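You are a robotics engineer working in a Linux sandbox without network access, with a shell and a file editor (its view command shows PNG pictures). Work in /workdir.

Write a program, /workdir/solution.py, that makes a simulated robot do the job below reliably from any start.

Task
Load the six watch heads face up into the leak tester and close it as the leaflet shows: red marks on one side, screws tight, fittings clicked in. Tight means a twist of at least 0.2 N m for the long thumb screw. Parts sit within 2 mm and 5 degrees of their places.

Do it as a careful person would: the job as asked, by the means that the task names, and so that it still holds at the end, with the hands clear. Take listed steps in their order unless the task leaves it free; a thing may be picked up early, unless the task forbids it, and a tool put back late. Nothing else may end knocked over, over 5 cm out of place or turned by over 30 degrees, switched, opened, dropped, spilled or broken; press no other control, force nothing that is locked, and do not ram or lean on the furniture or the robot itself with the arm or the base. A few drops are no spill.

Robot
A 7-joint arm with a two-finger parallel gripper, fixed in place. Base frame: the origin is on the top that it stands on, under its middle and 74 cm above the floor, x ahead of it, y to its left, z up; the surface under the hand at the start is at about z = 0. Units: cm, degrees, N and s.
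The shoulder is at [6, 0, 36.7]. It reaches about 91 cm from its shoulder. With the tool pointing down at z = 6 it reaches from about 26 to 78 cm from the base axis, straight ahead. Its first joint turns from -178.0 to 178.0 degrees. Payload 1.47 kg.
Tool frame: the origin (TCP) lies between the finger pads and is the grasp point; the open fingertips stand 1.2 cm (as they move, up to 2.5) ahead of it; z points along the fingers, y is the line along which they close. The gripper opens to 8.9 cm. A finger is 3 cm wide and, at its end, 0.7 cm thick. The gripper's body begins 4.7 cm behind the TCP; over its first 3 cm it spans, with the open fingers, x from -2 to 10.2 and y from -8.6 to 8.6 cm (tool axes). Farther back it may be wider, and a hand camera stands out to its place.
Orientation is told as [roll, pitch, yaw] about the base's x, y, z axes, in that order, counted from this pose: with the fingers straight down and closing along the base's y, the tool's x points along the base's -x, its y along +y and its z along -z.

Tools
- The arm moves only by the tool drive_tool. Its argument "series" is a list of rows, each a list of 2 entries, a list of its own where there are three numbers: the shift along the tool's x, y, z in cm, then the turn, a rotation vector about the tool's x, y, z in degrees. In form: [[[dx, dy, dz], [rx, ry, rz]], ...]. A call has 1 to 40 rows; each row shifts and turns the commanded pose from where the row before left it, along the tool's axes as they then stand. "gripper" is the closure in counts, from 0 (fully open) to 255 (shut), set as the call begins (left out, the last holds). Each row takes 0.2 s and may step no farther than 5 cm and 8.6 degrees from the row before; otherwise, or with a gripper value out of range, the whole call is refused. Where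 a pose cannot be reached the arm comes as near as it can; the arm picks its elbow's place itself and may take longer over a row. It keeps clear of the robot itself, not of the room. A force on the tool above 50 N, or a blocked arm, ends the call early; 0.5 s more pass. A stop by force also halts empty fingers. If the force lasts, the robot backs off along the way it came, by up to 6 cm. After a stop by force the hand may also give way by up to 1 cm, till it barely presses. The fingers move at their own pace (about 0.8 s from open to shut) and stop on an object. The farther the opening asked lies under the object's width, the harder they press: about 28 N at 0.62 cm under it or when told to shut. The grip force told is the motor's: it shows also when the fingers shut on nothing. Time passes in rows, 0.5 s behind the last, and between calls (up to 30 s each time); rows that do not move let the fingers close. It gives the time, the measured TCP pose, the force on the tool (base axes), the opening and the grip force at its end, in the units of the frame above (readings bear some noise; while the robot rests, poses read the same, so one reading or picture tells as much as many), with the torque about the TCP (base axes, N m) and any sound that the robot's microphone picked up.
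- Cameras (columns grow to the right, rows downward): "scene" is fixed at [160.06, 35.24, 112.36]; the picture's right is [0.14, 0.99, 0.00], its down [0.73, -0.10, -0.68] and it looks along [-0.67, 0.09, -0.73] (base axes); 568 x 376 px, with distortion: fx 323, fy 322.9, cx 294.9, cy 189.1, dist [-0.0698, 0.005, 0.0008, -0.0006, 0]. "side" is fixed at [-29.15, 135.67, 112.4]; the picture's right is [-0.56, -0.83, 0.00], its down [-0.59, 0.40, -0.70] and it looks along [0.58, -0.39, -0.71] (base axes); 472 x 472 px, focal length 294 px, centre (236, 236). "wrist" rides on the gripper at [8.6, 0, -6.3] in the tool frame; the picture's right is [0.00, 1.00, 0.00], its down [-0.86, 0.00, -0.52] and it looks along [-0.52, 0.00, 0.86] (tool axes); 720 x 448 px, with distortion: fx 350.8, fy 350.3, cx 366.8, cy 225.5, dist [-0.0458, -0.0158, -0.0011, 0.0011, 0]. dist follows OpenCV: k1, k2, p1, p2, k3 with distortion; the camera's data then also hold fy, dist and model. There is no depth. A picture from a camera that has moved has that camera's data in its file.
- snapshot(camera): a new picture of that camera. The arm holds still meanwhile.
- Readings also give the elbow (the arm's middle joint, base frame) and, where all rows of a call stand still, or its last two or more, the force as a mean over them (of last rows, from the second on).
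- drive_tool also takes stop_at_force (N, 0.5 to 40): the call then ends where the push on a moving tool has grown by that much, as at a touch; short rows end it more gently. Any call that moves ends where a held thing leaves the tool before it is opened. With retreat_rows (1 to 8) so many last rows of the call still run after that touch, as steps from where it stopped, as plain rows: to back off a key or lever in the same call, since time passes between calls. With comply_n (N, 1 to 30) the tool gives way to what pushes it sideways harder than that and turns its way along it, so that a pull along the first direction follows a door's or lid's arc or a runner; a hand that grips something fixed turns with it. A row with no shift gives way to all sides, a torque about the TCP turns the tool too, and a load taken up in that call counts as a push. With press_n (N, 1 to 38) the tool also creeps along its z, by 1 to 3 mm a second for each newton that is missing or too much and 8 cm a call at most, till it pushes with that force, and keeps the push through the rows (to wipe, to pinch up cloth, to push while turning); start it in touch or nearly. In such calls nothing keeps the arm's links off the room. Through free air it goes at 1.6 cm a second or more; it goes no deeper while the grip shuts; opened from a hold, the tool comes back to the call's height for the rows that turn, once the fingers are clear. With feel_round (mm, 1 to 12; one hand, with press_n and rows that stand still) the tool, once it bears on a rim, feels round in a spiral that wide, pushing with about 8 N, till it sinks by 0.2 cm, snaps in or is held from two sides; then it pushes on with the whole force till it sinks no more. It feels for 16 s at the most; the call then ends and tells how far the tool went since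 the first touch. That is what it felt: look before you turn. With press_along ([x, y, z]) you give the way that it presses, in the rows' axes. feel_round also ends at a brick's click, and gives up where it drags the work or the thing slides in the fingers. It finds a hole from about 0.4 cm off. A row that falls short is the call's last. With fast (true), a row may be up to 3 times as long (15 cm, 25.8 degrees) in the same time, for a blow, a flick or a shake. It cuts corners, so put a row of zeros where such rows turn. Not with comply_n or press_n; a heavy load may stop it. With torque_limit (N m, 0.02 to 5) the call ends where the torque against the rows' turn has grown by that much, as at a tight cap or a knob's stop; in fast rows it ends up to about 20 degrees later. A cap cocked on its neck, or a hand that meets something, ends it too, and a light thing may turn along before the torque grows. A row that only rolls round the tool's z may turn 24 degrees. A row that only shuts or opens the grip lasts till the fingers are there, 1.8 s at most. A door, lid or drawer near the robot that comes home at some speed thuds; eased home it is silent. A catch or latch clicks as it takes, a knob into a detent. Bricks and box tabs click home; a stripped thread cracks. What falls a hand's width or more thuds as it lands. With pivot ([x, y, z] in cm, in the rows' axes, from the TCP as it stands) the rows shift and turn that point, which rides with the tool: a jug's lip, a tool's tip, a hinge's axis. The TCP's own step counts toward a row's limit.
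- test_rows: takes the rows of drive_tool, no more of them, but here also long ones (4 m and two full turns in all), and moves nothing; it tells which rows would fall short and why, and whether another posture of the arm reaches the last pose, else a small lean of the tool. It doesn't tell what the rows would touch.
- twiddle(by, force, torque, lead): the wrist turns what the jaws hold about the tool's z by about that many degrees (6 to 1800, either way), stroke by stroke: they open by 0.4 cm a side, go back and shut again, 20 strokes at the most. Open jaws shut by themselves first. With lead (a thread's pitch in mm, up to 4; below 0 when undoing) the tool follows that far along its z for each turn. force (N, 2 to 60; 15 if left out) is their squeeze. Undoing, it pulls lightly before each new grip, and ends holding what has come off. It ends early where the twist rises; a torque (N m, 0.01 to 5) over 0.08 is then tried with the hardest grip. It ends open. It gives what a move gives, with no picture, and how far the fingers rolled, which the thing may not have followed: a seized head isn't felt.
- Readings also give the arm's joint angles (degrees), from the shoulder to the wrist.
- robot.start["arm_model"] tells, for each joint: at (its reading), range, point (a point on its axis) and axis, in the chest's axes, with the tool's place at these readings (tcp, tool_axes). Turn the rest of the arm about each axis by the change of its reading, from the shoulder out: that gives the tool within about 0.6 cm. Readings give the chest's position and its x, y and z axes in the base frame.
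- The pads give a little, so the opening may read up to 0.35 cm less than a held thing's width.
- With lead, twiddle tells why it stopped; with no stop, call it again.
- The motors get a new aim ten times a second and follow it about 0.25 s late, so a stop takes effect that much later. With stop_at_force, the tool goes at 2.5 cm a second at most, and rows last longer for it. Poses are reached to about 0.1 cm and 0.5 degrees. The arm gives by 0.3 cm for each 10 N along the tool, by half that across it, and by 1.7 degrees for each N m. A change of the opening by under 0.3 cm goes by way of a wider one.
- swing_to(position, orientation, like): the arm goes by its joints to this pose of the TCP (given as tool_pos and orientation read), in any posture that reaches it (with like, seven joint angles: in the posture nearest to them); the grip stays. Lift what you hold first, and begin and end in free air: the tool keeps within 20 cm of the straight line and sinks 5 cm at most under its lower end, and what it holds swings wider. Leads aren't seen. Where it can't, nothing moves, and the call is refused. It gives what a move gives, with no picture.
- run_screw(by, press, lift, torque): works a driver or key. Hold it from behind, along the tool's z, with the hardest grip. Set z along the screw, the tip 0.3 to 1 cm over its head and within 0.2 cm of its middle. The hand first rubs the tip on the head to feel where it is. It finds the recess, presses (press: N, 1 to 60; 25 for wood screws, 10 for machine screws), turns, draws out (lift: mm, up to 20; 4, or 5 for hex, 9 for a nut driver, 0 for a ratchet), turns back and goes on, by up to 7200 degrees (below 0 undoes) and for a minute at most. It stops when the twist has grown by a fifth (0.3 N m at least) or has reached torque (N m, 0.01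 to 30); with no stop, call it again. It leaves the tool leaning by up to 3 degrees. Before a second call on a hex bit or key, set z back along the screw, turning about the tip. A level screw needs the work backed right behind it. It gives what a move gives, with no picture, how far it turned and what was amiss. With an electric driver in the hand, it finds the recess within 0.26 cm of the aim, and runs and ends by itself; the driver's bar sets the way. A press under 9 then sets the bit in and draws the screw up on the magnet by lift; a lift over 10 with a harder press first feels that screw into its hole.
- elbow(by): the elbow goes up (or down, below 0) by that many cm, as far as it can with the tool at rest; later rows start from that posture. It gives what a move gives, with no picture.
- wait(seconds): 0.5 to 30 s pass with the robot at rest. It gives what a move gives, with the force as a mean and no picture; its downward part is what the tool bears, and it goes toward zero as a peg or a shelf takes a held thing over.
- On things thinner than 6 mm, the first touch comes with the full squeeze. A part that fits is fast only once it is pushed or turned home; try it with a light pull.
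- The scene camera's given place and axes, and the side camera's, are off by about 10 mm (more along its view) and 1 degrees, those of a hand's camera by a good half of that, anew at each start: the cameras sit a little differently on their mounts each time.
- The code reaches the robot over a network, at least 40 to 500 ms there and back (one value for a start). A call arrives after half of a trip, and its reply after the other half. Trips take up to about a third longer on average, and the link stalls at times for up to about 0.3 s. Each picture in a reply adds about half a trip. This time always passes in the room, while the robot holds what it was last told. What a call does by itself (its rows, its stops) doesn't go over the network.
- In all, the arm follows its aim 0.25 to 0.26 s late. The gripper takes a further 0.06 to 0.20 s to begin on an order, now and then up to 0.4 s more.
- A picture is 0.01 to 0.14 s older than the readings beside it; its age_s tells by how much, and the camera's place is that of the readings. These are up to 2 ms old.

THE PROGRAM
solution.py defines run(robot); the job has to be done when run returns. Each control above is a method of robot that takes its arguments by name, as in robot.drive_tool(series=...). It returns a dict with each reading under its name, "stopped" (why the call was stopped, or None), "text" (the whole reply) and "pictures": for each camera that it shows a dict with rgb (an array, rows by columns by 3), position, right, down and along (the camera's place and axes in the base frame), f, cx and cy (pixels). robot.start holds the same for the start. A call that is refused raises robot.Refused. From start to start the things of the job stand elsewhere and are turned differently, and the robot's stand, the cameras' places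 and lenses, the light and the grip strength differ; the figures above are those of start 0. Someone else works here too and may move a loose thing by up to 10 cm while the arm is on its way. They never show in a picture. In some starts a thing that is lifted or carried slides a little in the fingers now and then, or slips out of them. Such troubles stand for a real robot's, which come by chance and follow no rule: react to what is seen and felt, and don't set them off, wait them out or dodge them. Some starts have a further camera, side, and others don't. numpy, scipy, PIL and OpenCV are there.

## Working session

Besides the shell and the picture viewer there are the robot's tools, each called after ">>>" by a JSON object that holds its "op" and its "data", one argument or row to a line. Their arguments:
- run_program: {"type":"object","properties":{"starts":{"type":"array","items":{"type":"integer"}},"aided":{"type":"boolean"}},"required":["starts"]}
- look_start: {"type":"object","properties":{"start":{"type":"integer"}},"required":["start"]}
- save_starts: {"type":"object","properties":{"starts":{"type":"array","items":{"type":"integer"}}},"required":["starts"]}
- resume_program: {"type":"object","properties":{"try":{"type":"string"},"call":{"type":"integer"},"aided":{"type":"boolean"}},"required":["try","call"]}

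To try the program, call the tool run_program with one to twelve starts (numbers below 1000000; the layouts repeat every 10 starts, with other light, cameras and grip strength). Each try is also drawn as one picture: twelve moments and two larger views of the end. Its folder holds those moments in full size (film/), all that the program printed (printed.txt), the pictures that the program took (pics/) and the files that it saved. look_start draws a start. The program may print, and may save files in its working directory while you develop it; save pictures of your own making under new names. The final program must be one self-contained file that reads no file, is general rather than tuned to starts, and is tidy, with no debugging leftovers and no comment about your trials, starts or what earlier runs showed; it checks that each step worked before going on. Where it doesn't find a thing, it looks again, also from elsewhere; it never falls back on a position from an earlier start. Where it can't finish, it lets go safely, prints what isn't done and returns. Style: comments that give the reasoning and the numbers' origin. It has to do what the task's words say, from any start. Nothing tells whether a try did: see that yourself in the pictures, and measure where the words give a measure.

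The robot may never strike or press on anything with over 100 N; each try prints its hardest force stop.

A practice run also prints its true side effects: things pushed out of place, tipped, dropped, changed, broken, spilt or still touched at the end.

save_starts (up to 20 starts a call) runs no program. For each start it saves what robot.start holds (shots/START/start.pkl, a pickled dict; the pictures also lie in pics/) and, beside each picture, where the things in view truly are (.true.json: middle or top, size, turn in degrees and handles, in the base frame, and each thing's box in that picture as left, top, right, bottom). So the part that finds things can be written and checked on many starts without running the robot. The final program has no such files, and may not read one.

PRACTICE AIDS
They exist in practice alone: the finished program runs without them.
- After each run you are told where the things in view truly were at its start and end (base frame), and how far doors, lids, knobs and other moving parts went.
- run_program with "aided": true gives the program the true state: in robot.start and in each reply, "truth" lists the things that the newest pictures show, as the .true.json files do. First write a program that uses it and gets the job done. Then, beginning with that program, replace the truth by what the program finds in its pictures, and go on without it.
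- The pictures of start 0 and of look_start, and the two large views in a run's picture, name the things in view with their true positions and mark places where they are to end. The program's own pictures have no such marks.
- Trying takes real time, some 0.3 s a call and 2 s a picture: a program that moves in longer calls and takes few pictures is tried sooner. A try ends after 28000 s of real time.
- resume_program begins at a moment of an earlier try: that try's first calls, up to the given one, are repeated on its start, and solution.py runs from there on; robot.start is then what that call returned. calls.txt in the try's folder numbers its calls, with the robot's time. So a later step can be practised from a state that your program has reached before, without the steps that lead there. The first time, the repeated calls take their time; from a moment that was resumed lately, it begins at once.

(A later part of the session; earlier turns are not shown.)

```bash
cd /workdir && cat src/p2_vision.py
```

```text
# ----------------------------------------------------------------------------------------
# Outlines, and laying them over pictures
# ----------------------------------------------------------------------------------------

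# Mixes of red, green and blue. An edge is told by the mix that falls from inside to outside.
LIGHT = np.array([1, 1, 1]) / 3
RED = np.array([1.0, -1, 0])
DEEP_RED = np.array([0.5, -1, 0])               # also tells red in shadow from lit wood
BLUE = np.array([-1.0, 0, 1])
SMOKY = np.array([-1.2, 0.8, -0.15])            # greener and darker
CREAM = np.array([0.7, 0.7, -0.7])
BRASS = np.array([0.3, 0.3, -1])
ANY = np.zeros(3)                               # any change of colour will do
# The side of a rim that shows to a camera over it. From under it, the other side shows.
ALL, NEAR, FAR = 0, 1, -1


class Outline:
    """The edges of a part in its own frame: z up, the origin under its middle."""

    def __init__(self):
        self.rows = np.zeros((0, 13))           # point, normal, tangent, mix, side
        self.flanks = []                        # cylinders on the axis whose sides show as edges
        self.solids = []                        # upright cylinders that hide what is behind

    def _add(self, points, normals, mix, side):
        n = len(points)
        self.rows = np.vstack([self.rows, np.c_[points, normals, np.cross(UP, normals),
                                                np.tile(mix, (n, 1)), np.full(n, side)]])
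        return self

    def rim(self, centre, radius, mix, side=ALL, count=48):
        normals = np.array([on_circle(1, a) for a in np.arange(count) * 360 / count])
        return self._add(centre + radius * normals, normals, mix, side)

    def box(self, centre, half_x, half_y, mix, side=ALL, count=20):
        half = np.array([half_x, half_y, 0])
        for normal in np.array([[1, 0, 0], [0, 1, 0], [-1, 0, 0], [0, -1, 0]]):
            along = np.linspace(-0.85, 0.85, count)[:, None] * np.cross(UP, normal)
            self._add(centre + (normal + along) * half, np.tile(normal, (count, 1)), mix, side)
        return self

    def post(self, radius, low, high, mix, count=48):
        """A cylinder of one colour on the part's axis: only its silhouette shows."""
        self.rim(UP * high, radius, mix, FAR, count).rim(UP * low, radius, mix, NEAR, count)
        return self.flank(radius, low, high, mix).solid(0, 0, radius, low, high)

    def flank(self, radius, low, high, mix):
        self.flanks.append((radius, low, high, mix))
        return self

    def solid(self, x, y, radius, low, high):
        self.solids.append((x, y, radius, low, high))
        return self

    def middle(self):
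        return (self.rows[:, 2].min() + self.rows[:, 2].max()) / 2

    def seen_from(self, eye):
        """The rows that show from a point of the part's frame. Marks on its top blur together
        unless they are seen from 15 degrees over it."""
        rays = unit(eye - self.rows[:, :3])
        facing = np.sum(rays * self.rows[:, 3:6], axis=1) * np.sign(rays[:, 2])
        side = self.rows[:, 12]
        rows = [self.rows[np.where(side == ALL, rays[:, 2] > 0.25, facing * side > 0.02)]]
        distance = np.hypot(eye[0], eye[1])
        for radius, low, high, mix in self.flanks:
            count = int(7 * (high - low) * distance / np.hypot(distance, eye[2] - high))
            for sign in (1, -1) if distance > 2 * radius and count > 1 else ():
                angle = np.arctan2(eye[1], eye[0]) + sign * np.arccos(radius / distance)
                normal = on_circle(1, np.degrees(angle))
                rows.append(np.c_[normal * radius + np.linspace(UP * (low + 0.1),
                                                                UP * (high - 0.1), count),
                                  np.tile(np.r_[normal, UP, mix, ALL], (count, 1))])
        rows = np.vstack(rows)
        return rows[~hidden(rows[:, :3], eye, self.solids, -0.03)]

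    def drawn(self, frame, eye, project):
        """The rows that show of a part in this frame, where `project` puts them in a picture,
        and the outward directions across the edges there."""
        rows = self.seen_from(carry(inverse(frame), eye))
        pixels, outward, along = [
            project(carry(frame, rows[:, :3] + 0.01 * step))
            for step in (0, rows[:, 3:6] - rows[:, 12:] * UP, rows[:, 6:9])]
        across = unit((along - pixels)[:, ::-1] * (1, -1) + 1e-9)
        return rows, pixels, across * np.sign(np.sum(across * (outward - pixels), axis=1))[:, None]


def hidden(points, eye, solids, margin):
    """Which points lie behind one of the upright cylinders (x, y, radius, low, high)."""
    result = np.zeros(len(points), bool)
    ray = eye - points
    for x, y, radius, low, high in solids:
        enter, leave = np.sort([(z - points[:, 2]) / ray[:, 2] for z in (low + 0.02, high - 0.02)],
                               axis=0)
        offset = (x, y) - points[:, :2]
        nearest = np.sum(offset * ray[:, :2], axis=1) / (np.sum(ray[:, :2] ** 2, axis=1) + 1e-9)
        nearest = np.clip(nearest, np.maximum(enter, 0), np.maximum(leave, 0))
        miss = np.linalg.norm(offset - nearest[:, None] * ray[:, :2], axis=1)
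        result |= (leave > 0) & (miss < radius + margin)
    return result


class View:
    """A picture of the hand camera. `mount` is the camera's true pose within its told one; all
    views share this one array, so that the calibration also corrects earlier views."""

    def __init__(self, picture, width, mount):
        self.rgb = picture["rgb"].astype(np.float32)
        self.lens = picture
        axes = np.array([picture["right"], picture["down"], picture["along"]]).T
        self.told = pose(picture["position"], Rotation.from_matrix(axes).as_matrix())
        self.tool = self.told @ inverse(CAMERA)
        self.mount = mount
        self.width = width

    @property
    def camera(self):
        return self.told @ self.mount

    def project(self, points, camera=None):
        """Pixels of base-frame points; far outside the picture for what is out of view."""
        local = carry(inverse(self.camera if camera is None else camera), points)
        depth = np.maximum(local[..., 2], 1e-3)
        x, y = local[..., 0] / depth, local[..., 1] / depth
        r2 = x * x + y * y
        k1, k2, p1, p2, k3 = self.lens["dist"]
        gain = 1 + r2 * (k1 + r2 * (k2 + r2 * k3))
        u = self.lens["f"] * (x * gain + 2 * p1 * x * y + p2 * (r2 + 2 * x * x))
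        v = self.lens["fy"] * (y * gain + p1 * (r2 + 2 * y * y) + 2 * p2 * x * y)
        pixels = np.stack([u + self.lens["cx"], v + self.lens["cy"]], axis=-1)
        pixels[r2 > 2.2] = -1000                # past the corners the lens formula folds back
        return pixels

    def free(self):
        """255 where the fingers do not cover the picture."""
        mask = np.zeros(self.rgb.shape[:2], np.uint8)
        mask[4:-4, 4:-4] = 255
        for side, profile in itertools.product((1, -1), (
                [(-0.05, -0.05), (0.95, -0.05), (-0.05, 4), (1.1, 4)],
                [(-0.05, 3), (2.0, 3), (-0.05, 5.5), (2.8, 5.5)])):
            corners = self.project(carry(self.tool, finger_outline(self.width, side, profile)))
            hull = cv2.convexHull(corners[corners[:, 0] > -999].astype(np.int32))
            if hull is not None:
                cv2.fillConvexPoly(mask, hull, 0)
        return cv2.erode(mask, np.ones((5, 5), np.uint8))

    def sample(self, pixels, image=None, method=cv2.INTER_LINEAR):
        pixels = pixels.astype(np.float32)
        return cv2.remap(self.rgb if image is None else image,
                         pixels[..., 0], pixels[..., 1], method)

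    def edges(self, outline, frame, reach, blockers):
        """Searches `reach` pixels across each edge of the outline for the steepest fall of its
        colour mix. Gives the points, where they were seen, the search's direction, and how
        many points were in view."""
        eye = self.camera[:3, 3]
        rows, pixels, across = outline.drawn(frame, eye, self.project)
        shows = ~hidden(carry(frame, rows[:, :3]), eye, blockers, 0.15)
        if len(rows):
            shows &= self.sample(pixels[None], self.free())[0] == 255
        rows, pixels, across = rows[shows], pixels[shows], across[shows]
        if not len(rows):
            return rows[:, :3], pixels, pixels, 0
        steps = np.arange(-reach - 2, reach + 2.01, 0.25)
        profile = self.sample(pixels[:, None] + steps[:, None] * across[:, None],
                              method=cv2.INTER_CUBIC)
        slope = 4 * gaussian_filter1d(profile, 2.5, axis=1, order=1)     # levels per pixel
        mix = rows[:, None, 9:12]
        fall = np.where(mix.any(axis=2), -np.sum(slope * mix, axis=2),
                        np.linalg.norm(slope, axis=2) / 1.7)
        fall *= 1 - 0.4 * (steps / (reach + 2)) ** 2                     # nearer edges first
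        best = np.argmax(fall[:, 8:-8], axis=1) + 8
        before, peak, after = [fall[np.arange(len(best)), best + k] for k in (-1, 0, 1)]
        found = (peak >= before) & (peak >= after) & (peak > 3)          # grain stays under 3
        bend = np.minimum(before - 2 * peak + after, -1e-6)
        offset = steps[best] + 0.125 * (before - after) / bend           # the parabola's top
        seen = pixels + offset[:, None] * across
        return rows[found, :3], seen[found], across[found], len(rows)


def slide(direction, spread):
    """A way in which a fit may move a part, scaled to how far it is likely to."""
    return np.r_[np.asarray(direction) * spread, 0, 0, 0]


def swivel(axis, spread, lever=np.zeros(3)):
    """The same for a turn; `lever` runs from the pivot to the part's origin."""
    return np.r_[np.cross(np.radians(axis * spread), lever), axis * spread]


def nudged(frame, twist):
    return pose(frame[:3, 3] + twist[:3], turn(twist[3:]) @ frame[:3, :3])


LEVEL = [slide((1, 0, 0), 2), slide((0, 1, 0), 2)]
SPIN = [swivel(UP, 10)]
HEIGHT = [slide(UP, 1)]
LEAN = [swivel(axis, 5) for axis in np.eye(3)[:2]]


class Fit:
    """Moves an outline along `freedoms` until it lies on the edges in the views. With
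    `calibrate`, the camera's mount is fitted too. `match` is the share of the points in view
    that end within a pixel of an edge; `count` is the number of points in view. `score` is
    the match marked down for few points, which can fit by chance. `evidence`, hits less
    misses, tells which of several outlines explains more of the pictures."""

    def __init__(self, outline, frame, views, freedoms, reaches=(6, 3, 2), blockers=(),
                 calibrate=False):
        twists = np.array(freedoms).reshape(-1, 6)
        mount = views[0].mount
        first_mount = mount.copy()

        def state(x):
            # The data sheet has the mount off by about 0.6 cm and 0.6 degrees.
            return (nudged(frame, x[:len(twists)] @ twists),
                    nudged(first_mount, 0.6 * x[len(twists):]) if calibrate else first_mount)

        def misses(x):
            part, camera = state(x)
            return np.concatenate([
                np.sum((view.project(carry(part, points), view.told @ camera) - seen) * across, 1)
                for view, (points, seen, across, _) in zip(views, edges)])

        x = np.zeros(len(twists) + 6 * calibrate)
        for reach in reaches:
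            edges = [view.edges(outline, state(x)[0], reach, blockers) for view in views]
            for _ in range(4 if len(x) else 0):
                # Gauss-Newton with Cauchy weights. Neighbouring points err together, so each
                # counts as good to a pixel only, against the freedoms' likely spread.
                miss = misses(x)
                slopes = np.array([(misses(x + 1e-3 * e) - miss) / 1e-3 for e in np.eye(len(x))])
                weighted = slopes / (1 + (miss / max(0.4, reach / 4)) ** 2)
                x -= np.linalg.solve(weighted @ slopes.T + np.eye(len(x)), weighted @ miss + x)
            mount[:] = state(x)[1]
        self.frame = state(x)[0]
        self.count = sum(edge[3] for edge in edges)
        # The outlines are good to 0.5 mm, which is more than a pixel from close up.
        distance = min(np.linalg.norm((view.camera - self.frame)[:3, 3]) for view in views)
        slack = max(1, 0.07 * views[0].lens["f"] / distance)
        hits = np.sum(np.abs(misses(x)) < slack)
        self.match, self.score = hits / max(self.count, 1), hits / (self.count + 20)
        self.evidence = hits - (self.count - hits)


def ring_places(views, height, rings, limit):
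    """The likeliest places of a round part. Each view is laid flat on the plane at `height`,
    where the part's rings (radius, colour mix) are true circles. A place scores by the share
    of them along which the mix falls outward, averaged over the views that show it."""
    cell = 0.15
    eyes = np.array([view.camera[:2, 3] for view in views])
    xs, ys = [np.arange(eyes[:, k].min() - 42, eyes[:, k].max() + 42, cell) for k in (0, 1)]
    grid = np.dstack(np.meshgrid(xs, ys) + (np.full((len(ys), len(xs)), height),))
    total, cover = np.zeros((2,) + grid.shape[:2], np.float32)
    for view in views:
        pixels = view.project(grid)
        shows = (view.sample(pixels, view.free()) == 255).astype(np.float32)
        shows *= np.linalg.norm(grid - view.camera[:3, 3], axis=2) < 60  # too coarse beyond
        flat = cv2.GaussianBlur(view.sample(pixels), (0, 0), 1.0)
        for radius, mix in rings:
            span = np.arange(-int(radius / cell) - 3, int(radius / cell) + 4) * cell
            offsets = np.meshgrid(span, span)
            distance = np.hypot(*offsets) + 1e-6
            band = np.exp(-((distance - radius) / cell) ** 2)
            band /= band.sum() * len(rings)
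            tone = flat @ mix.astype(np.float32)
            slopes = [cv2.Sobel(tone, -1, 1 - k, k, scale=1 / 8) for k in (0, 1)]
            weight = shows / np.sqrt(slopes[0] ** 2 + slopes[1] ** 2 + 3 ** 2)
            for slope, offset in zip(slopes, offsets):
                total -= cv2.filter2D(slope * weight, -1, band * offset / distance)
            cover += cv2.filter2D(shows, -1, band)
    score = total / (cover + 0.4)               # a place barely seen must not win by chance
    places = []
    for _ in range(limit):
        row, column = np.unravel_index(np.argmax(score), score.shape)
        if score[row, column] < 0.25:
            break
        places.append(grid[row, column])
        cv2.circle(score, (int(column), int(row)), int(1.5 * rings[0][0] / cell), 0, -1)
    return places


def edge_field(flat, mix):
    """For each cell of a picture a complex number, up to 1 long, that points the way in which
    the mix falls. For ANY the two ways across an edge are made one, by doubling the angle."""
    slopes = cv2.Sobel(flat, -1, 1, 0, scale=1 / 8) + 1j * cv2.Sobel(flat, -1, 0, 1, scale=1 / 8)
    if mix.any():
        fall = -slopes @ mix.astype(np.float32)
        return fall / np.sqrt(np.abs(fall) ** 2 + 3 ** 2)
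    return np.sum(slopes ** 2, axis=2) / np.sum(np.abs(slopes) ** 2 + 3 ** 2, axis=2)


def likely_poses(outline, frames, view, limit):
    """The likeliest poses of a part within 15 cm of where `frames` try out its attitudes. The
    view is laid flat on the plane through the outline's middle, where a shift of the part is
    a shift of its picture, so that each attitude is tried at all places at once."""
    cell, size, border = 0.2, 150, 40
    eye, middle = view.camera[:3, 3], carry(frames[0], UP * outline.middle())
    span = (np.arange(size + 2 * border) - size // 2 - border) * cell
    pixels = view.project(middle + np.dstack(np.meshgrid(span, span, 0)))
    shows = view.sample(pixels, view.free()) == 255
    flat = cv2.GaussianBlur(view.sample(pixels), (0, 0), 1.0)

    def flatten(points):
        on_plane = eye + (points - eye) * (middle[2] - eye[2]) / (points[:, 2:] - eye[2])
        return (on_plane - middle)[:, :2] / cell + border

    fields, scores = {}, np.zeros((len(frames), size, size), np.float32)
    for frame, score in zip(frames, scores):
        rows, cells, across = [every[::2] for every in outline.drawn(frame, eye, flatten)]
        cells = np.clip(np.rint(cells).astype(int), 0, 2 * border)
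        for mix, (x, y), way in zip(map(tuple, rows[:, 9:12]), cells, across @ (1, -1j)):
            if mix not in fields:
                fields[mix] = edge_field(flat, np.array(mix)) * shows
            weight = np.complex64(way if any(mix) else way ** 2) / (len(rows) + 10)
            score += (fields[mix][y:y + size, x:x + size] * weight).real
    best, poses = scores.max(axis=0), []
    for _ in range(limit):
        y, x = np.unravel_index(np.argmax(best), best.shape)
        shift = np.array([x - size // 2, y - size // 2, 0]) * cell
        poses.append(shifted(frames[np.argmax(scores[:, y, x])], shift))
        cv2.circle(best, (int(x), int(y)), 4, 0, -1)
    return poses
```

```bash
cd /workdir && cat src/p3_parts.py
```

```text
# ----------------------------------------------------------------------------------------
# The parts. Their sizes were measured from close pictures, to about 0.2 mm.
# ----------------------------------------------------------------------------------------

TRAY = 0.6                                      # the trays' top
FLOOR = 1.2                                     # the top of the tester's base plate
CORNERS = [(5.4, 5.4), (-5.4, -5.4), (5.4, -5.4), (-5.4, 5.4)]      # screws, crosswise
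BUSH_TOP = 2.35                                 # the threaded bushes that take the screws
POCKETS = [on_circle(2.87, angle, 0.3) for angle in (90, 210, 330)]  # in a rack's frame
RACK_STEP = 1.8                                 # a rack's hub carries the next rack this high
TUBE_HEIGHT = 5.0
LID_UNDER, LID_TOP = 0.6, 1.6                   # the lid's plate, over its spigot's end


class Kind:
    """What is known of one kind of part.
    rest: the height of its foot in the tray. solids: (x, y, radius, top) cylinders round it.
    rings: (height over its foot, [(radius, mix)]) by which it is searched for.
    marks: points whose `mark_mix` is highest at the right yaw, which repeats by `period`."""

    def __init__(self, name, number, rest, outline, rings, solids, marks=(), mark_mix=None,
                 period=None):
        self.name, self.number, self.rest, self.outline = name, number, rest, outline
        self.rings, self.solids = rings, solids
        self.marks, self.mark_mix, self.period = np.array(marks), mark_mix, period
        self.freedoms = LEVEL + (SPIN if period else [])
        self.bare = outline                     # its outline when it hangs in the hand
        self.body = None                        # the same from any side, if it can tumble


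def plug():
    """The brass stub with which each fitting begins."""
    outline = Outline().rim(np.zeros(3), 0.35, BRASS, NEAR, 16)
    return outline.flank(0.37, 0, 0.9, BRASS).solid(0, 0, 0.37, 0, 0.9)


def base_kind():
    """Its frame has the red mark on the -x side, as the lid's has."""
    outline = Outline().box((0, 0, FLOOR), 7.45, 7.45, BLUE, FAR)
    outline.box((-6.85, 0, FLOOR), 0.43, 2.2, RED, count=8)
    outline.rim((0, 0, 1.78), 5.68, LIGHT, NEAR, 90).rim((0, 0, FLOOR), 5.68, LIGHT, FAR, 90)
    outline.rim((0, 0, 1.78), 6.07, -LIGHT, FAR, 90).rim((0, 0, FLOOR), 6.07, -LIGHT, NEAR, 90)
    for x, y in CORNERS:
        outline.rim((x, y, BUSH_TOP), 0.76, -BLUE, FAR, 20).solid(x, y, 0.76, FLOOR, BUSH_TOP)
    marks = [(-6.85, y, FLOOR) for y in np.linspace(-2.2, 2.2, 9)]
    solids = [(0, 0, 7.5, FLOOR)] + [(x, y, radius, top) for x, y in CORNERS
                                     for radius, top in ((0.8, BUSH_TOP), (2.4, FLOOR))]
    return Kind("tester base", 1, 0, outline, (1.5, [(5.6, LIGHT), (6.15, -LIGHT)]),
                solids, marks, RED, 360)


def rack_kind():
    """Its three-cornered socket is turned like the base's peg at the same yaw."""
    outline = Outline().rim((0, 0, 0.3), 5.04, CREAM, count=120).solid(0, 0, 0.8, 0.3, 2.2)
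    marks = []
    for pocket in POCKETS:
        outline.rim(pocket, 1.99, LIGHT, FAR)   # the shaded inner wall of a pocket
        marks += [pocket + on_circle(2.04, angle, 0.1) for angle in range(0, 360, 12)]
    return Kind("watch rack", 2, TRAY, outline, (0.3, [(5.04, CREAM)]),
                [(0, 0, 5.05, 0.3), (0, 0, 0.8, 2.4)], marks, -LIGHT, 120)


def head_kind():
    """The orange ring shows only on the face."""
    outline = Outline().rim((0, 0, 1.03), 1.69, RED).rim((0, 0, 1.03), 1.455, -RED)
    kind = Kind("watch head", 6, 1.05, outline.post(1.925, 0.1, 0.89, -LIGHT),
                (1.03, [(1.75, RED), (1.4, -RED)]), [(0, 0, 1.95, 1.05)])
    kind.body = outline
    return kind


def tube_kind():
    outline = Outline().rim((0, 0, 0), 5.2, -SMOKY, FAR, 120).rim((0, 0, 0), 5.6, SMOKY, NEAR, 120)
    outline.rim((0, 0, TUBE_HEIGHT), 5.6, SMOKY, FAR, 120)
    outline.rim((0, 0, TUBE_HEIGHT), 5.2, -SMOKY, NEAR, 120)
    outline.flank(5.6, 0, TUBE_HEIGHT, SMOKY)
    return Kind("chamber tube", 1, TRAY, outline, (TUBE_HEIGHT, [(5.6, SMOKY)]),
                [(0, 0, 5.6, TUBE_HEIGHT)])


def lid_kind():
    outline = Outline().box((0, 0, LID_TOP), 6.59, 6.59, BLUE, FAR, 30)
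    outline.box((0, 0, LID_UNDER), 6.59, 6.59, BLUE, NEAR, 30)
    outline.box((-6.0, 0, LID_TOP), 0.45, 2.2, RED, count=8)
    outline.rim((0, 0, 3.2), 1.61, -BLUE, FAR).solid(0, 0, 1.6, LID_TOP, 3.2)
    for x, y in CORNERS:
        outline.rim((x, y, LID_TOP), 0.35, -BLUE, count=12)
    for x in (-4, 4):
        outline.rim((x, 0, LID_TOP), 1.29, -BLUE, count=30).solid(x, 0, 0.76, LID_TOP, 2.6)
    marks = [(-6.0, y, LID_TOP) for y in np.linspace(-2.2, 2.2, 9)]
    solids = [(0, 0, 9.3, LID_TOP), (0, 0, 1.6, 3.2), (-4, 0, 0.8, 2.6), (4, 0, 0.8, 2.6)]
    return Kind("lid", 1, TRAY, outline, (3.2, [(1.61, -BLUE)]), solids, marks, RED, 360)


def screw_kind():
    """From the side, the gleam along the steel shank shows better than the shank's edges."""
    outline, bare, body = [Outline().post(1.26, 6.0, 7.0, -LIGHT) for _ in range(3)]
    kind = Kind("thumb screw", 4, 0.8, outline, (6.8, [(1.3, -LIGHT)]), [(0, 0, 1.3, 7.1)])
    kind.bare = bare.flank(0.29, 0, 4.5, ANY).rim((0, 0, 0), 0.29, ANY, NEAR, 24)
    kind.body = body.post(0.28, 0, 1.4, -LIGHT, 12).flank(0.2, 1.4, 5.4, ANY)
    kind.body.solid(0, 0, 0.6, 5.5, 6.0)
    return kind


def pump_kind():
    outline, bare = [Outline().rim((0, 0, 1.2), 0.98, ANY, NEAR).flank(1.0, 1.2, 6.3, ANY)
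                     .solid(0, 0, 1.18, 7.1, 7.6) for _ in range(2)]
    outline.rim((0, 0, 7.58), 1.18, -LIGHT, FAR)
    kind = Kind("hand pump", 1, 0.8, outline, (7.5, [(1.2, -LIGHT)]), [(0, 0, 1.2, 7.9)])
    kind.bare = bare                            # in the hand its cap is black on black
    kind.body = plug().post(0.97, 1.1, 6.3, -LIGHT, 36).post(1.18, 7.2, 7.75, -LIGHT, 36)
    return kind


def valve_kind():
    outline = Outline().post(0.855, 1.56, 2.86, DEEP_RED)
    kind = Kind("bleed valve", 1, 0.8, outline, (2.6, [(0.9, RED)]), [(0, 0, 0.9, 2.9)])
    kind.body = plug().post(0.62, 0.9, 1.56, BRASS, 16).post(0.855, 1.56, 2.86, DEEP_RED)
    return kind


def gauge_kind():
    """The needle's hub counts as much as the dial's edge, which a gleaming bezel can hide."""
    outline, body = [part.rim((0, 0, 3.18), 1.905, LIGHT).rim((0, 0, 3.18), 0.155, -LIGHT)
                     for part in (Outline(), plug())]
    kind = Kind("pressure gauge", 1, 0.8, outline, (3.18, [(1.95, LIGHT)]), [(0, 0, 2.1, 3.2)])
    kind.body = body.post(0.65, 0.9, 1.5, BRASS, 32).post(2.05, 1.7, 3.1, ANY)
    return kind


BASE, RACK, HEAD, TUBE, LID = base_kind(), rack_kind(), head_kind(), tube_kind(), lid_kind()
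SCREW, PUMP, VALVE, GAUGE = screw_kind(), pump_kind(), valve_kind(), gauge_kind()
KINDS = (RACK, HEAD, TUBE, LID, SCREW, PUMP, VALVE, GAUGE)


def best_yaw(kind, place, views):
    """The yaw, to 2 degrees, at which a part's marks show best."""
    yaws = np.arange(0, kind.period, 2.0)
    points = np.array([carry(upright(place, yaw), kind.marks) for yaw in yaws])
    score = np.zeros(len(yaws))
    for view in views:
        pixels = view.project(points)
        shows = view.sample(pixels, view.free()) == 255
        if shows.any():
            tone = view.sample(pixels) @ kind.mark_mix
            score += np.sum((tone - np.median(tone[shows])) * shows, axis=1)
    return yaws[np.argmax(score)]


def search(kind, views, reaches=(6, 3, 2)):
    """Fits of the kind's outline at its likeliest places in the views, the best first."""
    height, rings = kind.rings
    fits = []
    for place in ring_places(views, kind.rest + height, rings, kind.number + 4):
        place = place - UP * height
        frame = upright(place, best_yaw(kind, place, views) if kind.period else 0)
        fits.append(Fit(kind.outline, frame, views, kind.freedoms, reaches))
    return sorted(fits, key=lambda fit: -fit.score)


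def search_fallen(kind, views):
    """The same for a part that may lie aslant, on the table or on anything up to the lid."""
    height, rings = kind.rings
    freedoms = kind.freedoms + HEIGHT + LEAN
    fits = []
    for view, rest in itertools.product(views, np.arange(0, 8, 1.5)):
        for place in ring_places([view], rest + height, rings, kind.number + 2):
            place = place - UP * height
            frame = upright(place, best_yaw(kind, place, [view]) if kind.period else 0)
            fit = Fit(kind.outline, frame, [view], freedoms, (10, 6, 3, 2))
            if fit.score > 0.3:
                fits.append(Fit(kind.outline, fit.frame, views, freedoms, (15, 10, 6, 3, 2)))
    return fits


def fit_tumbled(kind, frame, views, reaches, blockers):
    """Fits a small part whichever way it lies, and also turned end for end."""
    middle = kind.body.middle()
    fits = []
    for start in (frame, frame @ pose(2 * middle * UP, turn((0, 180, 0)))):
        swivels = [swivel(start[:3, k], 10, -middle * start[:3, 2]) for k in (0, 1)]
        fits.append(Fit(kind.body, start, views, LEVEL + HEIGHT + swivels, reaches, blockers))
    fit = max(fits, key=lambda fit: fit.evidence)
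    toward = np.degrees(np.arctan2(fit.frame[1, 2], fit.frame[0, 2]))
    fit.frame = leaning(fit.frame[:3, 3], toward, lean_of(fit.frame), 0)
    return fit


def search_tumbled(kind, views, place, blockers):
    """Fits of a small part that lies near a place: on the table, in the tester or on its lid.
    From one attitude to the next, the part's ends move by 0.7 cm at most."""
    middle = kind.body.middle()
    step = 10 if middle > 2 else 20
    attitudes = [(toward, lean) for lean in range(0, 181, step) for toward in
                 np.linspace(0, 360, int(360 / step * np.sin(np.radians(lean))) + 2)[1:]]
    fits = []
    for view, height in itertools.product(views, (1, 4, 8)):
        frames = [leaning(np.r_[place[:2], height], *attitude, middle) for attitude in attitudes]
        for frame in likely_poses(kind.body, frames, view, kind.number + 4):
            fit = fit_tumbled(kind, frame, [view], (6, 3, 2), blockers)
            if fit.score > 0.3:
                fits.append(fit_tumbled(kind, fit.frame, views, (15, 10, 6, 3, 2), blockers))
    return fits
```

```bash
cd /workdir && cat src/p4_arm.py
```

```text
# ----------------------------------------------------------------------------------------
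# The arm
# ----------------------------------------------------------------------------------------

SHOULDER = np.array([6.0, 0.0, 36.7])
HIGH = 36.0                                     # a height that clears the leaflet with any load
STILL = [[0, 0, 0], [0, 0, 0]]                  # a row that lets 0.2 s pass


def hand_pose(place, yaw, pitch=0.0):
    """A tool pose with the fingers closing level. Pitch raises the camera's side."""
    return pose(place, tool_axes([0, pitch, yaw]))


def azimuth(place):
    return np.degrees(np.arctan2(place[1] - SHOULDER[1], place[0] - SHOULDER[0]))


def polar(tool):
    """Azimuth, radius, height, roll, pitch and heading. At heading 0 the camera is on the far
    side and the last joint in the middle of its range."""
    place = tool[:3, 3]
    roll, pitch, yaw = orientation_of(tool)
    return np.array([azimuth(place), np.linalg.norm((place - SHOULDER)[:2]), place[2],
                     roll, pitch, wrap(yaw - azimuth(place) - 180)])


def from_polar(values):
    angle, radius, height, roll, pitch, heading = values
    return pose(SHOULDER * (1, 1, 0) + on_circle(radius, angle, height),
                tool_axes([roll, pitch, angle + 180 + heading]))


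def arc(start, goal, pace=4.0):
    """Poses from start to goal round the first joint, so that the wrist never winds up."""
    first, change = polar(start), polar(goal) - polar(start)
    change[0] = wrap(change[0])
    length = np.hypot(np.linalg.norm(change[1:3]),
                      np.radians(change[0]) * (first[1] + max(change[1], 0)))
    angle = np.linalg.norm([change[3], change[4], change[0] + change[5]])
    count = int(max(length / pace, angle / 8)) + 1
    return [from_polar(first + change * k / count) for k in range(1, count + 1)]


def line(start, goal, pace=4.0):
    shift, vector = goal[:3, 3] - start[:3, 3], turn_vector(goal[:3, :3] @ start[:3, :3].T)
    count = int(max(np.linalg.norm(shift) / pace, np.linalg.norm(vector) / 8)) + 1
    return [nudged(start, np.r_[shift, vector] * k / count) for k in range(1, count + 1)]


def wrist(tool):
    """Where the wrist's axes meet: by the arm's model 24.7 cm behind the TCP and 7.6 cm inward."""
    along = tool[:3, 2]
    flange = tool[:3, 3] - 24.7 * along
    outward = unit((flange - SHOULDER) * (1, 1, 0))
    return flange - 7.6 * unit(outward - (outward @ along) * along)


def stretch(tool):
    return np.linalg.norm(wrist(tool) - SHOULDER)


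def in_reach(tool):
    """Whether the arm gets there with its elbow up. The elbow's limits keep the stretch between
    13.4 and 64.9 cm, and a sideways lean uses up the last joint's +-175 degrees. A low wrist
    must also stay off the robot's plinth."""
    angle, _, _, _, _, heading = polar(tool)
    sideways = np.degrees(np.arcsin(abs(on_circle(1, angle + 90) @ tool[:3, 2])))
    x, y, z = wrist(tool)
    return (14.0 < stretch(tool) < 63.6 and abs(heading) + 2 * sideways < 150
            and (z > 20 or np.hypot(x, y) > 24))


class Arm:
    """`tool` is the measured pose. `aim` is the commanded one, from which rows count."""

    def __init__(self, robot):
        self.robot = robot
        self.sounds = []
        self._read(robot.start)
        self.aim = self.tool

    def _read(self, reply):
        self.reply = reply
        self.tool = pose(reply["tool_pos"], tool_axes(reply["orientation"]))
        self.width = reply["grip_width"]
        self.force = np.array(reply["ft_force"])
        self.joints = reply["joint angles"]
        self.sounds += re.findall("[a-z]+", str(reply.get("heard") or ""))

    def call(self, name, **arguments):
        """A control that moves the tool in a way of its own."""
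        self._read(getattr(self.robot, name)(**arguments))
        self.aim = self.tool

    def miss(self):
        """How far the tool is from its aim, with 4 degrees counting as 1 cm."""
        miss = inverse(self.aim) @ self.tool
        return max(np.linalg.norm(miss[:3, 3]), np.linalg.norm(turn_vector(miss[:3, :3])) / 4)

    def follow(self, poses, rest=0, **options):
        """Drives through the poses and rests for some rows. False if it did not get there."""
        steps = [inverse(a) @ b for a, b in zip([self.aim] + poses, poses)]
        rows = [[step[:3, 3].tolist(), turn_vector(step[:3, :3]).tolist()] for step in steps]
        rows += [STILL] * rest
        start, self.aim = self.aim, (poses or [self.aim])[-1]
        for first in range(0, len(rows), 40):
            self._read(self.robot.drive_tool(series=rows[first:first + 40], **options))
            stop = self.reply["stopped"] or ""
            if "as far along" in stop:          # a touch leaves the aim on the rows' line
                way = self.aim[:3, 3] - start[:3, 3]
                share = (self.aim[:3, 3] - self.tool[:3, 3]) @ way / (way @ way + 1e-9)
                self.aim = shifted(self.aim, -share * way)
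                return False
            if stop or "out of reach" in self.reply["text"]:
                self.aim = self.tool
                return False
        if self.miss() > 0.5:                   # near its limits the arm lags
            self._read(self.robot.drive_tool(series=[STILL] * 3))
        return self.miss() < 0.8

    def move(self, goal, pace=4.0, **options):
        return self.follow(line(self.aim, goal, pace), **options)

    def rise(self, by, **options):
        return self.move(raised(self.aim, by), **options)

    def fingers(self, width):
        """Sets the opening, which falls by 0.0357 cm a count from 9 cm. 0 grips."""
        counts = 255 if width == 0 else int(np.clip((9.0 - width) / 0.0357, 0, 255))
        self.follow([], rest=1, gripper=counts)

    def swing(self, goal):
        """Goes to the goal by the joints, with the elbow over the line to the hand and the wrist
        unwound, where every joint has room. False if there is no such way."""
        angle, _, _, _, _, heading = polar(goal)
        try:
            self.call("swing_to", position=goal[:3, 3].tolist(),
                      orientation=orientation_of(goal).tolist(),
                      like=[float(angle), 0, 0, 120, 0, 40, float(-heading)])
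        except self.robot.Refused:
            return False
        if not self.reply["stopped"]:
            self.aim = goal
        return not self.reply["stopped"]

    def steer(self, goal):
        """The joints stick by 1 mm or so, and each small move shakes them loose, so the miss
        that is measured is made up for in small moves."""
        self.move(goal, 0.5)
        for _ in range(3):
            miss = (goal[:3, 3] - self.tool[:3, 3]) * (1, 1, 0)
            if np.linalg.norm(miss) < 0.06:
                break
            self.move(shifted(self.aim, 0.6 * miss))

    def straighten(self):
        """The elbow drifts sideways as the hand turns, and in the end into a joint's limit.
        Raising it as far as it goes brings it back over the line to the hand."""
        if abs(self.joints[2]) > 15:
            self._read(self.robot.elbow(by=20))

    def twisted(self):
        """Passing a singular posture can turn the shoulder or the wrist right over."""
        return max(abs(self.joints[2]), abs(self.joints[4])) > 90

    def climb(self):
        self.rise(max(HIGH - self.aim[2, 3], 0))

    def untwist(self, goal):
        """Swings into a plain posture over the goal. That can take the hand far off its line,
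        so it is done at a height that clears the leaflet."""
        self.climb()
        options = (raised(goal, HIGH - goal[2, 3]),
                   from_polar([azimuth(self.aim[:3, 3]), 44, HIGH, 0, 0, 0]))
        return any(map(self.swing, filter(in_reach, options)))

    def unwind(self):
        """Rolls the last joint back to the middle of its range."""
        count = int(abs(self.joints[6]) / 8) + 1
        self.follow([self.aim @ upright((0, 0, 0), -self.joints[6] * k / count)
                     for k in range(1, count + 1)])


class Grip:
    """How a kind of part is held. width: between the pads. low: the fingers' lowest corner over
    the part's foot. play: how much wider the fingers open. draw: the lift that frees it from
    its holder. offset: the held wall's distance from the part's middle. A small part is held
    `waist` cm from its foot once it has tumbled, and is laid down leaning by `lie` degrees."""

    def __init__(self, width, low, play, draw, offset=0.0, waist=None, lie=None):
        self.width, self.low, self.play, self.draw = width, low, play, draw
        self.offset, self.waist, self.lie = offset, waist, lie

    def tool(self, frame, yaw, pitch, side=1):
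        """The tool's pose on a part. A pitched finger holds the part close to its low corner,
        so that little of its depth is lost."""
        edge = -np.clip(pitch / 12, -1, 1) * (self.low < 3)
        height = self.low + (FINGER_HALF - abs(edge)) * np.sin(np.radians(abs(pitch)))
        tool = frame @ hand_pose(UP * height, yaw, pitch)
        return tool @ pose([-edge, side * self.offset, -fingertip(self.width)])

    def rise(self, lean):
        """How high the middle of the waist, which is about 1 cm long, stands over its support."""
        return self.width / 2 * np.sin(np.radians(lean)) + 0.5 * abs(np.cos(np.radians(lean)))

    def support(self, frame):
        """The height of what the part rests on."""
        if self.waist and tumbled(frame):
            return carry(frame, UP * self.waist)[2] - self.rise(lean_of(frame))
        return frame[2, 3]

    def tool_across(self, frame, yaw, pitch):
        """The tool's pose on a tumbled part. The pads reach up to 0.5 cm past the waist's middle,
        and have it as far from their low corner as leaves that 0.2 cm over the support."""
        depth, angle = self.rise(lean_of(frame)) - 0.2, np.radians(abs(pitch))
        bite = min(0.5, 0.7 * depth)
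        inset = min((depth - bite * np.cos(angle)) / (np.sin(angle) + 1e-6), FINGER_HALF)
        tool = hand_pose(carry(frame, UP * self.waist), yaw, pitch)
        return tool @ pose([np.sign(pitch) * (FINGER_HALF - inset), 0,
                            bite - fingertip(self.width)])


GRIPS = {RACK: Grip(1.6, 0.68, 1.2, 1.5),
         TUBE: Grip(0.6, 3.5, 1.2, 1.5, offset=5.29),
         LID: Grip(3.2, 1.8, 1.2, 1.5),
         HEAD: Grip(3.9, 0.33, 0.7, 1.5, waist=0.5, lie=30),
         SCREW: Grip(2.55, 5.6, 1.2, 7.0, waist=6.5, lie=81),
         PUMP: Grip(2.0, 2.3, 1.5, 2.0, waist=3.8, lie=88),
         VALVE: Grip(1.75, 1.4, 1.2, 2.0, waist=2.3, lie=88),
         GAUGE: Grip(4.1, 1.6, 1.0, 2.0, waist=2.5, lie=48)}
```

```bash
cd /workdir && cat src/p5_bench.py
```

```text
# ----------------------------------------------------------------------------------------
# The bench: what stands where, and how the hand gets about
# ----------------------------------------------------------------------------------------

# A true fit scores 0.6 and more unless it is in glare. A false one reaches 0.4 in a search of
# the whole bench, but only 0.25 at one given place.
SURE, LIKELY = 0.5, 0.4


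class Part:
    def __init__(self, kind, frame):
        self.kind, self.frame = kind, frame
        self.fitted = False                     # it sits in the tester
        self.shunned = []                       # grasps that did not work where it is now

    @property
    def tumbled(self):
        return self.kind.body is not None and tumbled(self.frame)

    def solids(self, frame=None):
        """Rows of (x, y, radius, low, top) in the base frame."""
        frame = self.frame if frame is None else frame
        return [(*carry(frame, (x, y, 0))[:2], radius, frame[2, 3], frame[2, 3] + top)
                for x, y, radius, top in self.kind.solids]


def gaps(points, solids):
    """For each point, about how far it is from the nearest solid."""
    x, y, radius, _, top = np.array(solids).T
    sideways = np.hypot(points[:, :1] - x, points[:, 1:2] - y) - radius
    return np.maximum(sideways, points[:, 2:] - top).min(axis=1)


def room(tool, points, solids):
    """The gaps at these tool-frame points, and at the wrist's housing, a ball of 6.5 cm."""
    return np.r_[gaps(carry(tool, points), solids), gaps(wrist(tool)[None], solids) - 6.5]


def view_pose(target, distance, heading, pitch):
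    """The tool pose that has the target in the middle of the picture."""
    tool = hand_pose(target, azimuth(target) + 180 + heading, pitch)
    return shifted(tool, target - carry(tool @ CAMERA, (0, 0, distance)))


class Bench:
    def __init__(self, robot):
        self.arm = Arm(robot)
        self.mount = np.eye(4)
        self.base = None
        self.parts = []
        self.stands = []                        # solids of the leaflet's and the screws' stands
        self.clearings = []
        self.unknown = 9.0                      # how high things not yet found may reach
        self.held = None                        # the part in the hand
        self.in_hand = None                     # its frame in the tool's

    def held_frame(self):
        return self.arm.tool @ self.in_hand

    def standing(self, without=None):
        return [solid for part in [self.base] + self.parts
                if part is not without and part is not self.held for solid in part.solids()]

    def solids(self, without=None, floor=np.inf):
        """All that the hand must keep off. Beside a part that lies on the bare table, the
        fingers may go below the trays' top, down to its `floor`."""
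        return [(0, 0, 500, 0, min(self.unknown, floor))] + self.stands + self.standing(without)

    def blockers(self, without=None):
        """All that may hide a part from the camera."""
        return self.standing(without) + (self.held.solids(self.held_frame()) if self.held else [])

    def route(self, goal):
        """Up, over and down to the goal, as low as leaves 1.5 cm to spare."""
        start, points = self.arm.aim, hand_points(self.arm.width)
        if self.held:
            _, _, reach, top = np.max(self.held.kind.solids, axis=0)
            ends = [on_circle(radius, angle, z) for radius in (reach / 2, reach)
                    for angle in range(0, 360, 15) for z in (0, top)]
            points = np.vstack([points, carry(self.in_hand, ends)])
        solids = self.solids()
        for height in np.arange(min(start[2, 3], goal[2, 3], HIGH), HIGH + 1, 1.0):
            first, last = [raised(end, max(height - end[2, 3], 0)) for end in (start, goal)]
            if all(room(tool, points, solids).min() > 1.5
                   for tool in [first] + arc(first, last, 1.5)):
                break
        return line(start, first) + arc(first, last) + line(last, goal)

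    def travel(self, goal):
        """Goes to the goal; a second time from a fresh posture if the arm does not get there,
        or ends so twisted that it may not get on."""
        arm = self.arm
        for fresh in (arm.twisted(), True):
            if fresh:
                note("UNTWIST", arm.joints)
                arm.untwist(goal)
            way = self.route(goal)
            arrived = arm.follow(way, rest=1)
            if self.held:
                self.check_held(way)
            if arrived:
                arm.straighten()
                if fresh or self.held or not arm.twisted():
                    return
        raise Trouble("the hand was stopped on its way")

    def check_held(self, way=()):
        """If the part has left the fingers, it fell somewhere along the way so far."""
        if self.arm.width > GRIPS[self.held.kind].width - 0.4:
            return
        here = self.arm.tool
        way = list(way) or [here]
        way = way[:np.argmin([apart(tool, here) for tool in way]) + 1]
        places = [carry(tool @ self.in_hand, (0, 0, 0)) * (1, 1, 0) for tool in way[::-4]]
        note("SLIP", self.held.kind.name, places)
        raise Lost(self.held, places)

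    def look(self):
        picture = self.arm.robot.snapshot(camera="wrist")["pictures"]["wrist"]
        return View(picture, self.arm.width, self.mount)

    def look_from(self, tool):
        self.travel(tool)
        return self.look()

    def views_of(self, target, distance):
        """Two views of a place from different sides, as far as the hand gets there."""
        views = []
        for side in (1, -1):
            options = [view_pose(target, distance + more, side * heading, pitch)
                       for more in (0, 6) for heading in (35, 70, 15, 110)
                       for pitch in (15, 25, 5, 35, -5, 45, -15)]
            for tool in filter(in_reach, options):
                if room(tool, hand_points(self.arm.width), self.solids()).min() > 2:
                    views.append(self.look_from(tool))
                    break
        return views

    def glimpse(self, angle):
        """Looks straight down from well over the leaflet. Gives the best fit of the base, if
        any, and the view. The fit's height is left free for the camera's unknown mount."""
        arm, tool = self.arm, from_polar([angle, 44, HIGH, 0, 25, 0])
        arm.climb()
        if not arm.swing(tool):
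            arm.follow(arc(arm.aim, tool), rest=1)
        view = self.look()
        fits = [Fit(BASE.outline, fit.frame, [view], BASE.freedoms + HEIGHT)
                for fit in search(BASE, [view], (10, 6, 3, 2))]
        note("glimpse", *fits[:2])
        return max(fits, key=lambda fit: fit.score, default=None), view

    def find_base(self):
        """Turns farther and farther from where the hand began, first to the side where watch
        heads show. At the picture's side a finger may hide the red mark, so the base is looked
        at once more from straight above, where a true fit scores 0.85 and a false one 0.35."""
        self.arm.fingers(9)
        first, side = azimuth(self.arm.aim[:3, 3]), 0
        for offset in (0, 20, 45, 70, -20, -45, -70):
            fit, view = self.glimpse(first + side * offset)
            if not side:
                heads = [head.frame for head in search(HEAD, [view]) if head.score > SURE]
                side = np.copysign(1, wrap(azimuth(heads[0][:3, 3]) - first) if heads else -first)
            if fit and fit.score > 0.3:
                fit, view = self.glimpse(azimuth(fit.frame[:3, 3]))
                if fit and fit.score > 0.6 and self.calibrate(fit.frame, view):
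                    return
        raise Trouble("the tester's base is nowhere to be seen")

    def calibrate(self, frame, first_view):
        """Fits the camera's mount and the base together. The mount is off by up to 1.2 cm, and
        only views that differ in heading and pitch tell that from an error in the place."""
        frame = raised(frame, -frame[2, 3])
        self.base = Part(BASE, frame)
        # The leaflet is 42 cm long. It begins 18 cm to the base's +y and leans back to 27 cm high.
        self.stands = [(*carry(frame, (x, y, 0))[:2], 9, 0, top) for x in range(-18, 19, 6)
                       for y, top in ((27, 12), (32, 20), (37, 27))]
        centre = frame[:3, 3] + UP * FLOOR
        views = [first_view] + [
            self.look_from(view_pose(centre, *where))
            for where in ((25, 60, 20), (24, 125, 0), (22, 0, 0), (24, -125, 0), (22, -60, 10))]
        fit = Fit(BASE.outline, frame, views, BASE.freedoms, (30, 20, 12, 6, 3, 2, 2),
                  calibrate=True)
        note("calibrated", fit)
        self.base.frame = fit.frame
        if fit.match < 0.7:
            self.mount[:] = np.eye(4)
        return fit.match >= 0.7

    def on_bench(self, fit):
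        """Whether a fit lies within 10 cm of the trays, and so is no drawing on the leaflet."""
        x, y, _ = carry(inverse(self.base.frame), fit.frame[:3, 3])
        return abs(x) < 50 and -28 < y < 19

    def survey(self):
        """Finds the parts in the trays, which lie at the base's two ends."""
        views = [view for x in (25, -25)
                 for view in self.views_of(carry(self.base.frame, (x, -2, 0)), 33)]
        for kind in KINDS:
            fits = [fit for fit in search(kind, views) if fit.score > SURE and self.on_bench(fit)]
            note("survey", kind.name, *[fit.score for fit in fits])
            self.parts += [Part(kind, fit.frame) for fit in fits[:kind.number]]
        for kind in KINDS:
            while len(self.of_kind(kind)) < kind.number:
                self.parts.append(Part(kind, self.hunt(kind)))
        self.stands += [(*part.frame[:2, 3], 0.8, 0, 6.8) for part in self.of_kind(SCREW)]
        self.unknown = TRAY
        # Flat places to lay a part down: the table in front of the tester, between the trays,
        # and where the large parts stood, once they are gone.
        self.clearings = [carry(self.base.frame, (x, -14, 0)) for x in (-4, 0, 4)]
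        self.clearings += [part.frame[:3, 3] for part in self.parts if not part.kind.body]

    def of_kind(self, kind):
        return [part for part in self.parts if part.kind is kind]

    def hunt(self, kind, places=(), lost=None):
        """The frame of a part that is lost or not yet known. It is looked for at these places
        first, then all over the bench."""
        others = [part.frame for part in self.of_kind(kind) if part is not lost]

        def possible(fit):
            return (self.on_bench(fit) and -0.5 < GRIPS[kind].support(fit.frame) < 10 and
                    all(np.linalg.norm((fit.frame - other)[:3, 3]) > 1.5 for other in others))

        around = [carry(self.base.frame, (x, y, 0)) for y in (-2, -14) for x in (25, -25, 0)]
        for place, distance in [(place, 28) for place in places] + [(p, 33) for p in around]:
            views = self.views_of(place, distance)
            fits = search_fallen(kind, views)
            if kind.body:
                fits = [fit for fit in fits if not tumbled(fit.frame)]
                fits += search_tumbled(kind, views, place, self.blockers(lost))
            fits = [fit for fit in fits if fit.score > LIKELY and possible(fit)]
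            note("hunt", kind.name, place, *sorted(fits, key=lambda fit: -fit.evidence)[:3])
            if fits:
                frame = max(fits, key=lambda fit: fit.evidence).frame
                views = self.views_of(carry(frame, UP * kind.rings[0] / 2), 22) or views
                fit = self.measure(kind, frame, views, lost)
                if fit.score > SURE and possible(fit):
                    return fit.frame
        raise Trouble(f"a {kind.name} is nowhere to be seen")

    def measure(self, kind, frame, views, part):
        """Fits a part with all its freedoms. A flat part can lie aslant on a rim; a slim one
        stands or topples, so that a small lean of it is the fit's error."""
        freedoms, blockers = kind.freedoms + HEIGHT, self.blockers(part)
        if kind.body and tumbled(frame):
            frame = fit_tumbled(kind, frame, views, (10, 6, 3), blockers).frame
            fit = fit_tumbled(kind, frame, views, (3, 2), blockers)
            note("tumbled", fit)
            return fit
        for reaches in ((10, 6, 3), (3, 2)):
            fit = Fit(kind.outline, frame, views, freedoms + LEAN, reaches, blockers)
            frame = fit.frame
        note("closer", fit)
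        if lean_of(frame) < (1.5 if kind in (RACK, HEAD, LID) else 10):
            middle = carry(frame, UP * kind.rings[0])
            frame = upright(middle - UP * kind.rings[0], yaw_of(frame))
            fit = Fit(kind.outline, frame, views, freedoms, (3, 2), blockers)
        return fit

    def refit(self, part, view, freedoms=None):
        """The part's frame, if it shows near where it was or is hidden; otherwise None. The
        wider search is for a tray that has been nudged."""
        outline, usual = part.kind.outline, part.kind.freedoms
        if part.tumbled:
            outline, usual = part.kind.body, LEVEL + SPIN
        fits = []
        for reaches in ((6, 3, 2), (16, 10, 6, 3, 2)):
            fits.append(Fit(outline, part.frame, [view], freedoms or usual, reaches,
                            self.blockers(part)))
            note("spot", part.kind.name, fits[-1], fits[-1].frame[:3, 3] - part.frame[:3, 3])
            if fits[0].count < 25:
                return part.frame
            if fits[-1].match > 0.6:
                break
        best = max(fits, key=lambda fit: fit.match)
        return best.frame if best.match > LIKELY else None

    def spot(self, part, view, freedoms=None):
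        """Brings a part's place up to date; False if it is gone."""
        frame = self.refit(part, view, freedoms)
        if frame is not None:
            part.frame = frame
        return frame is not None
```

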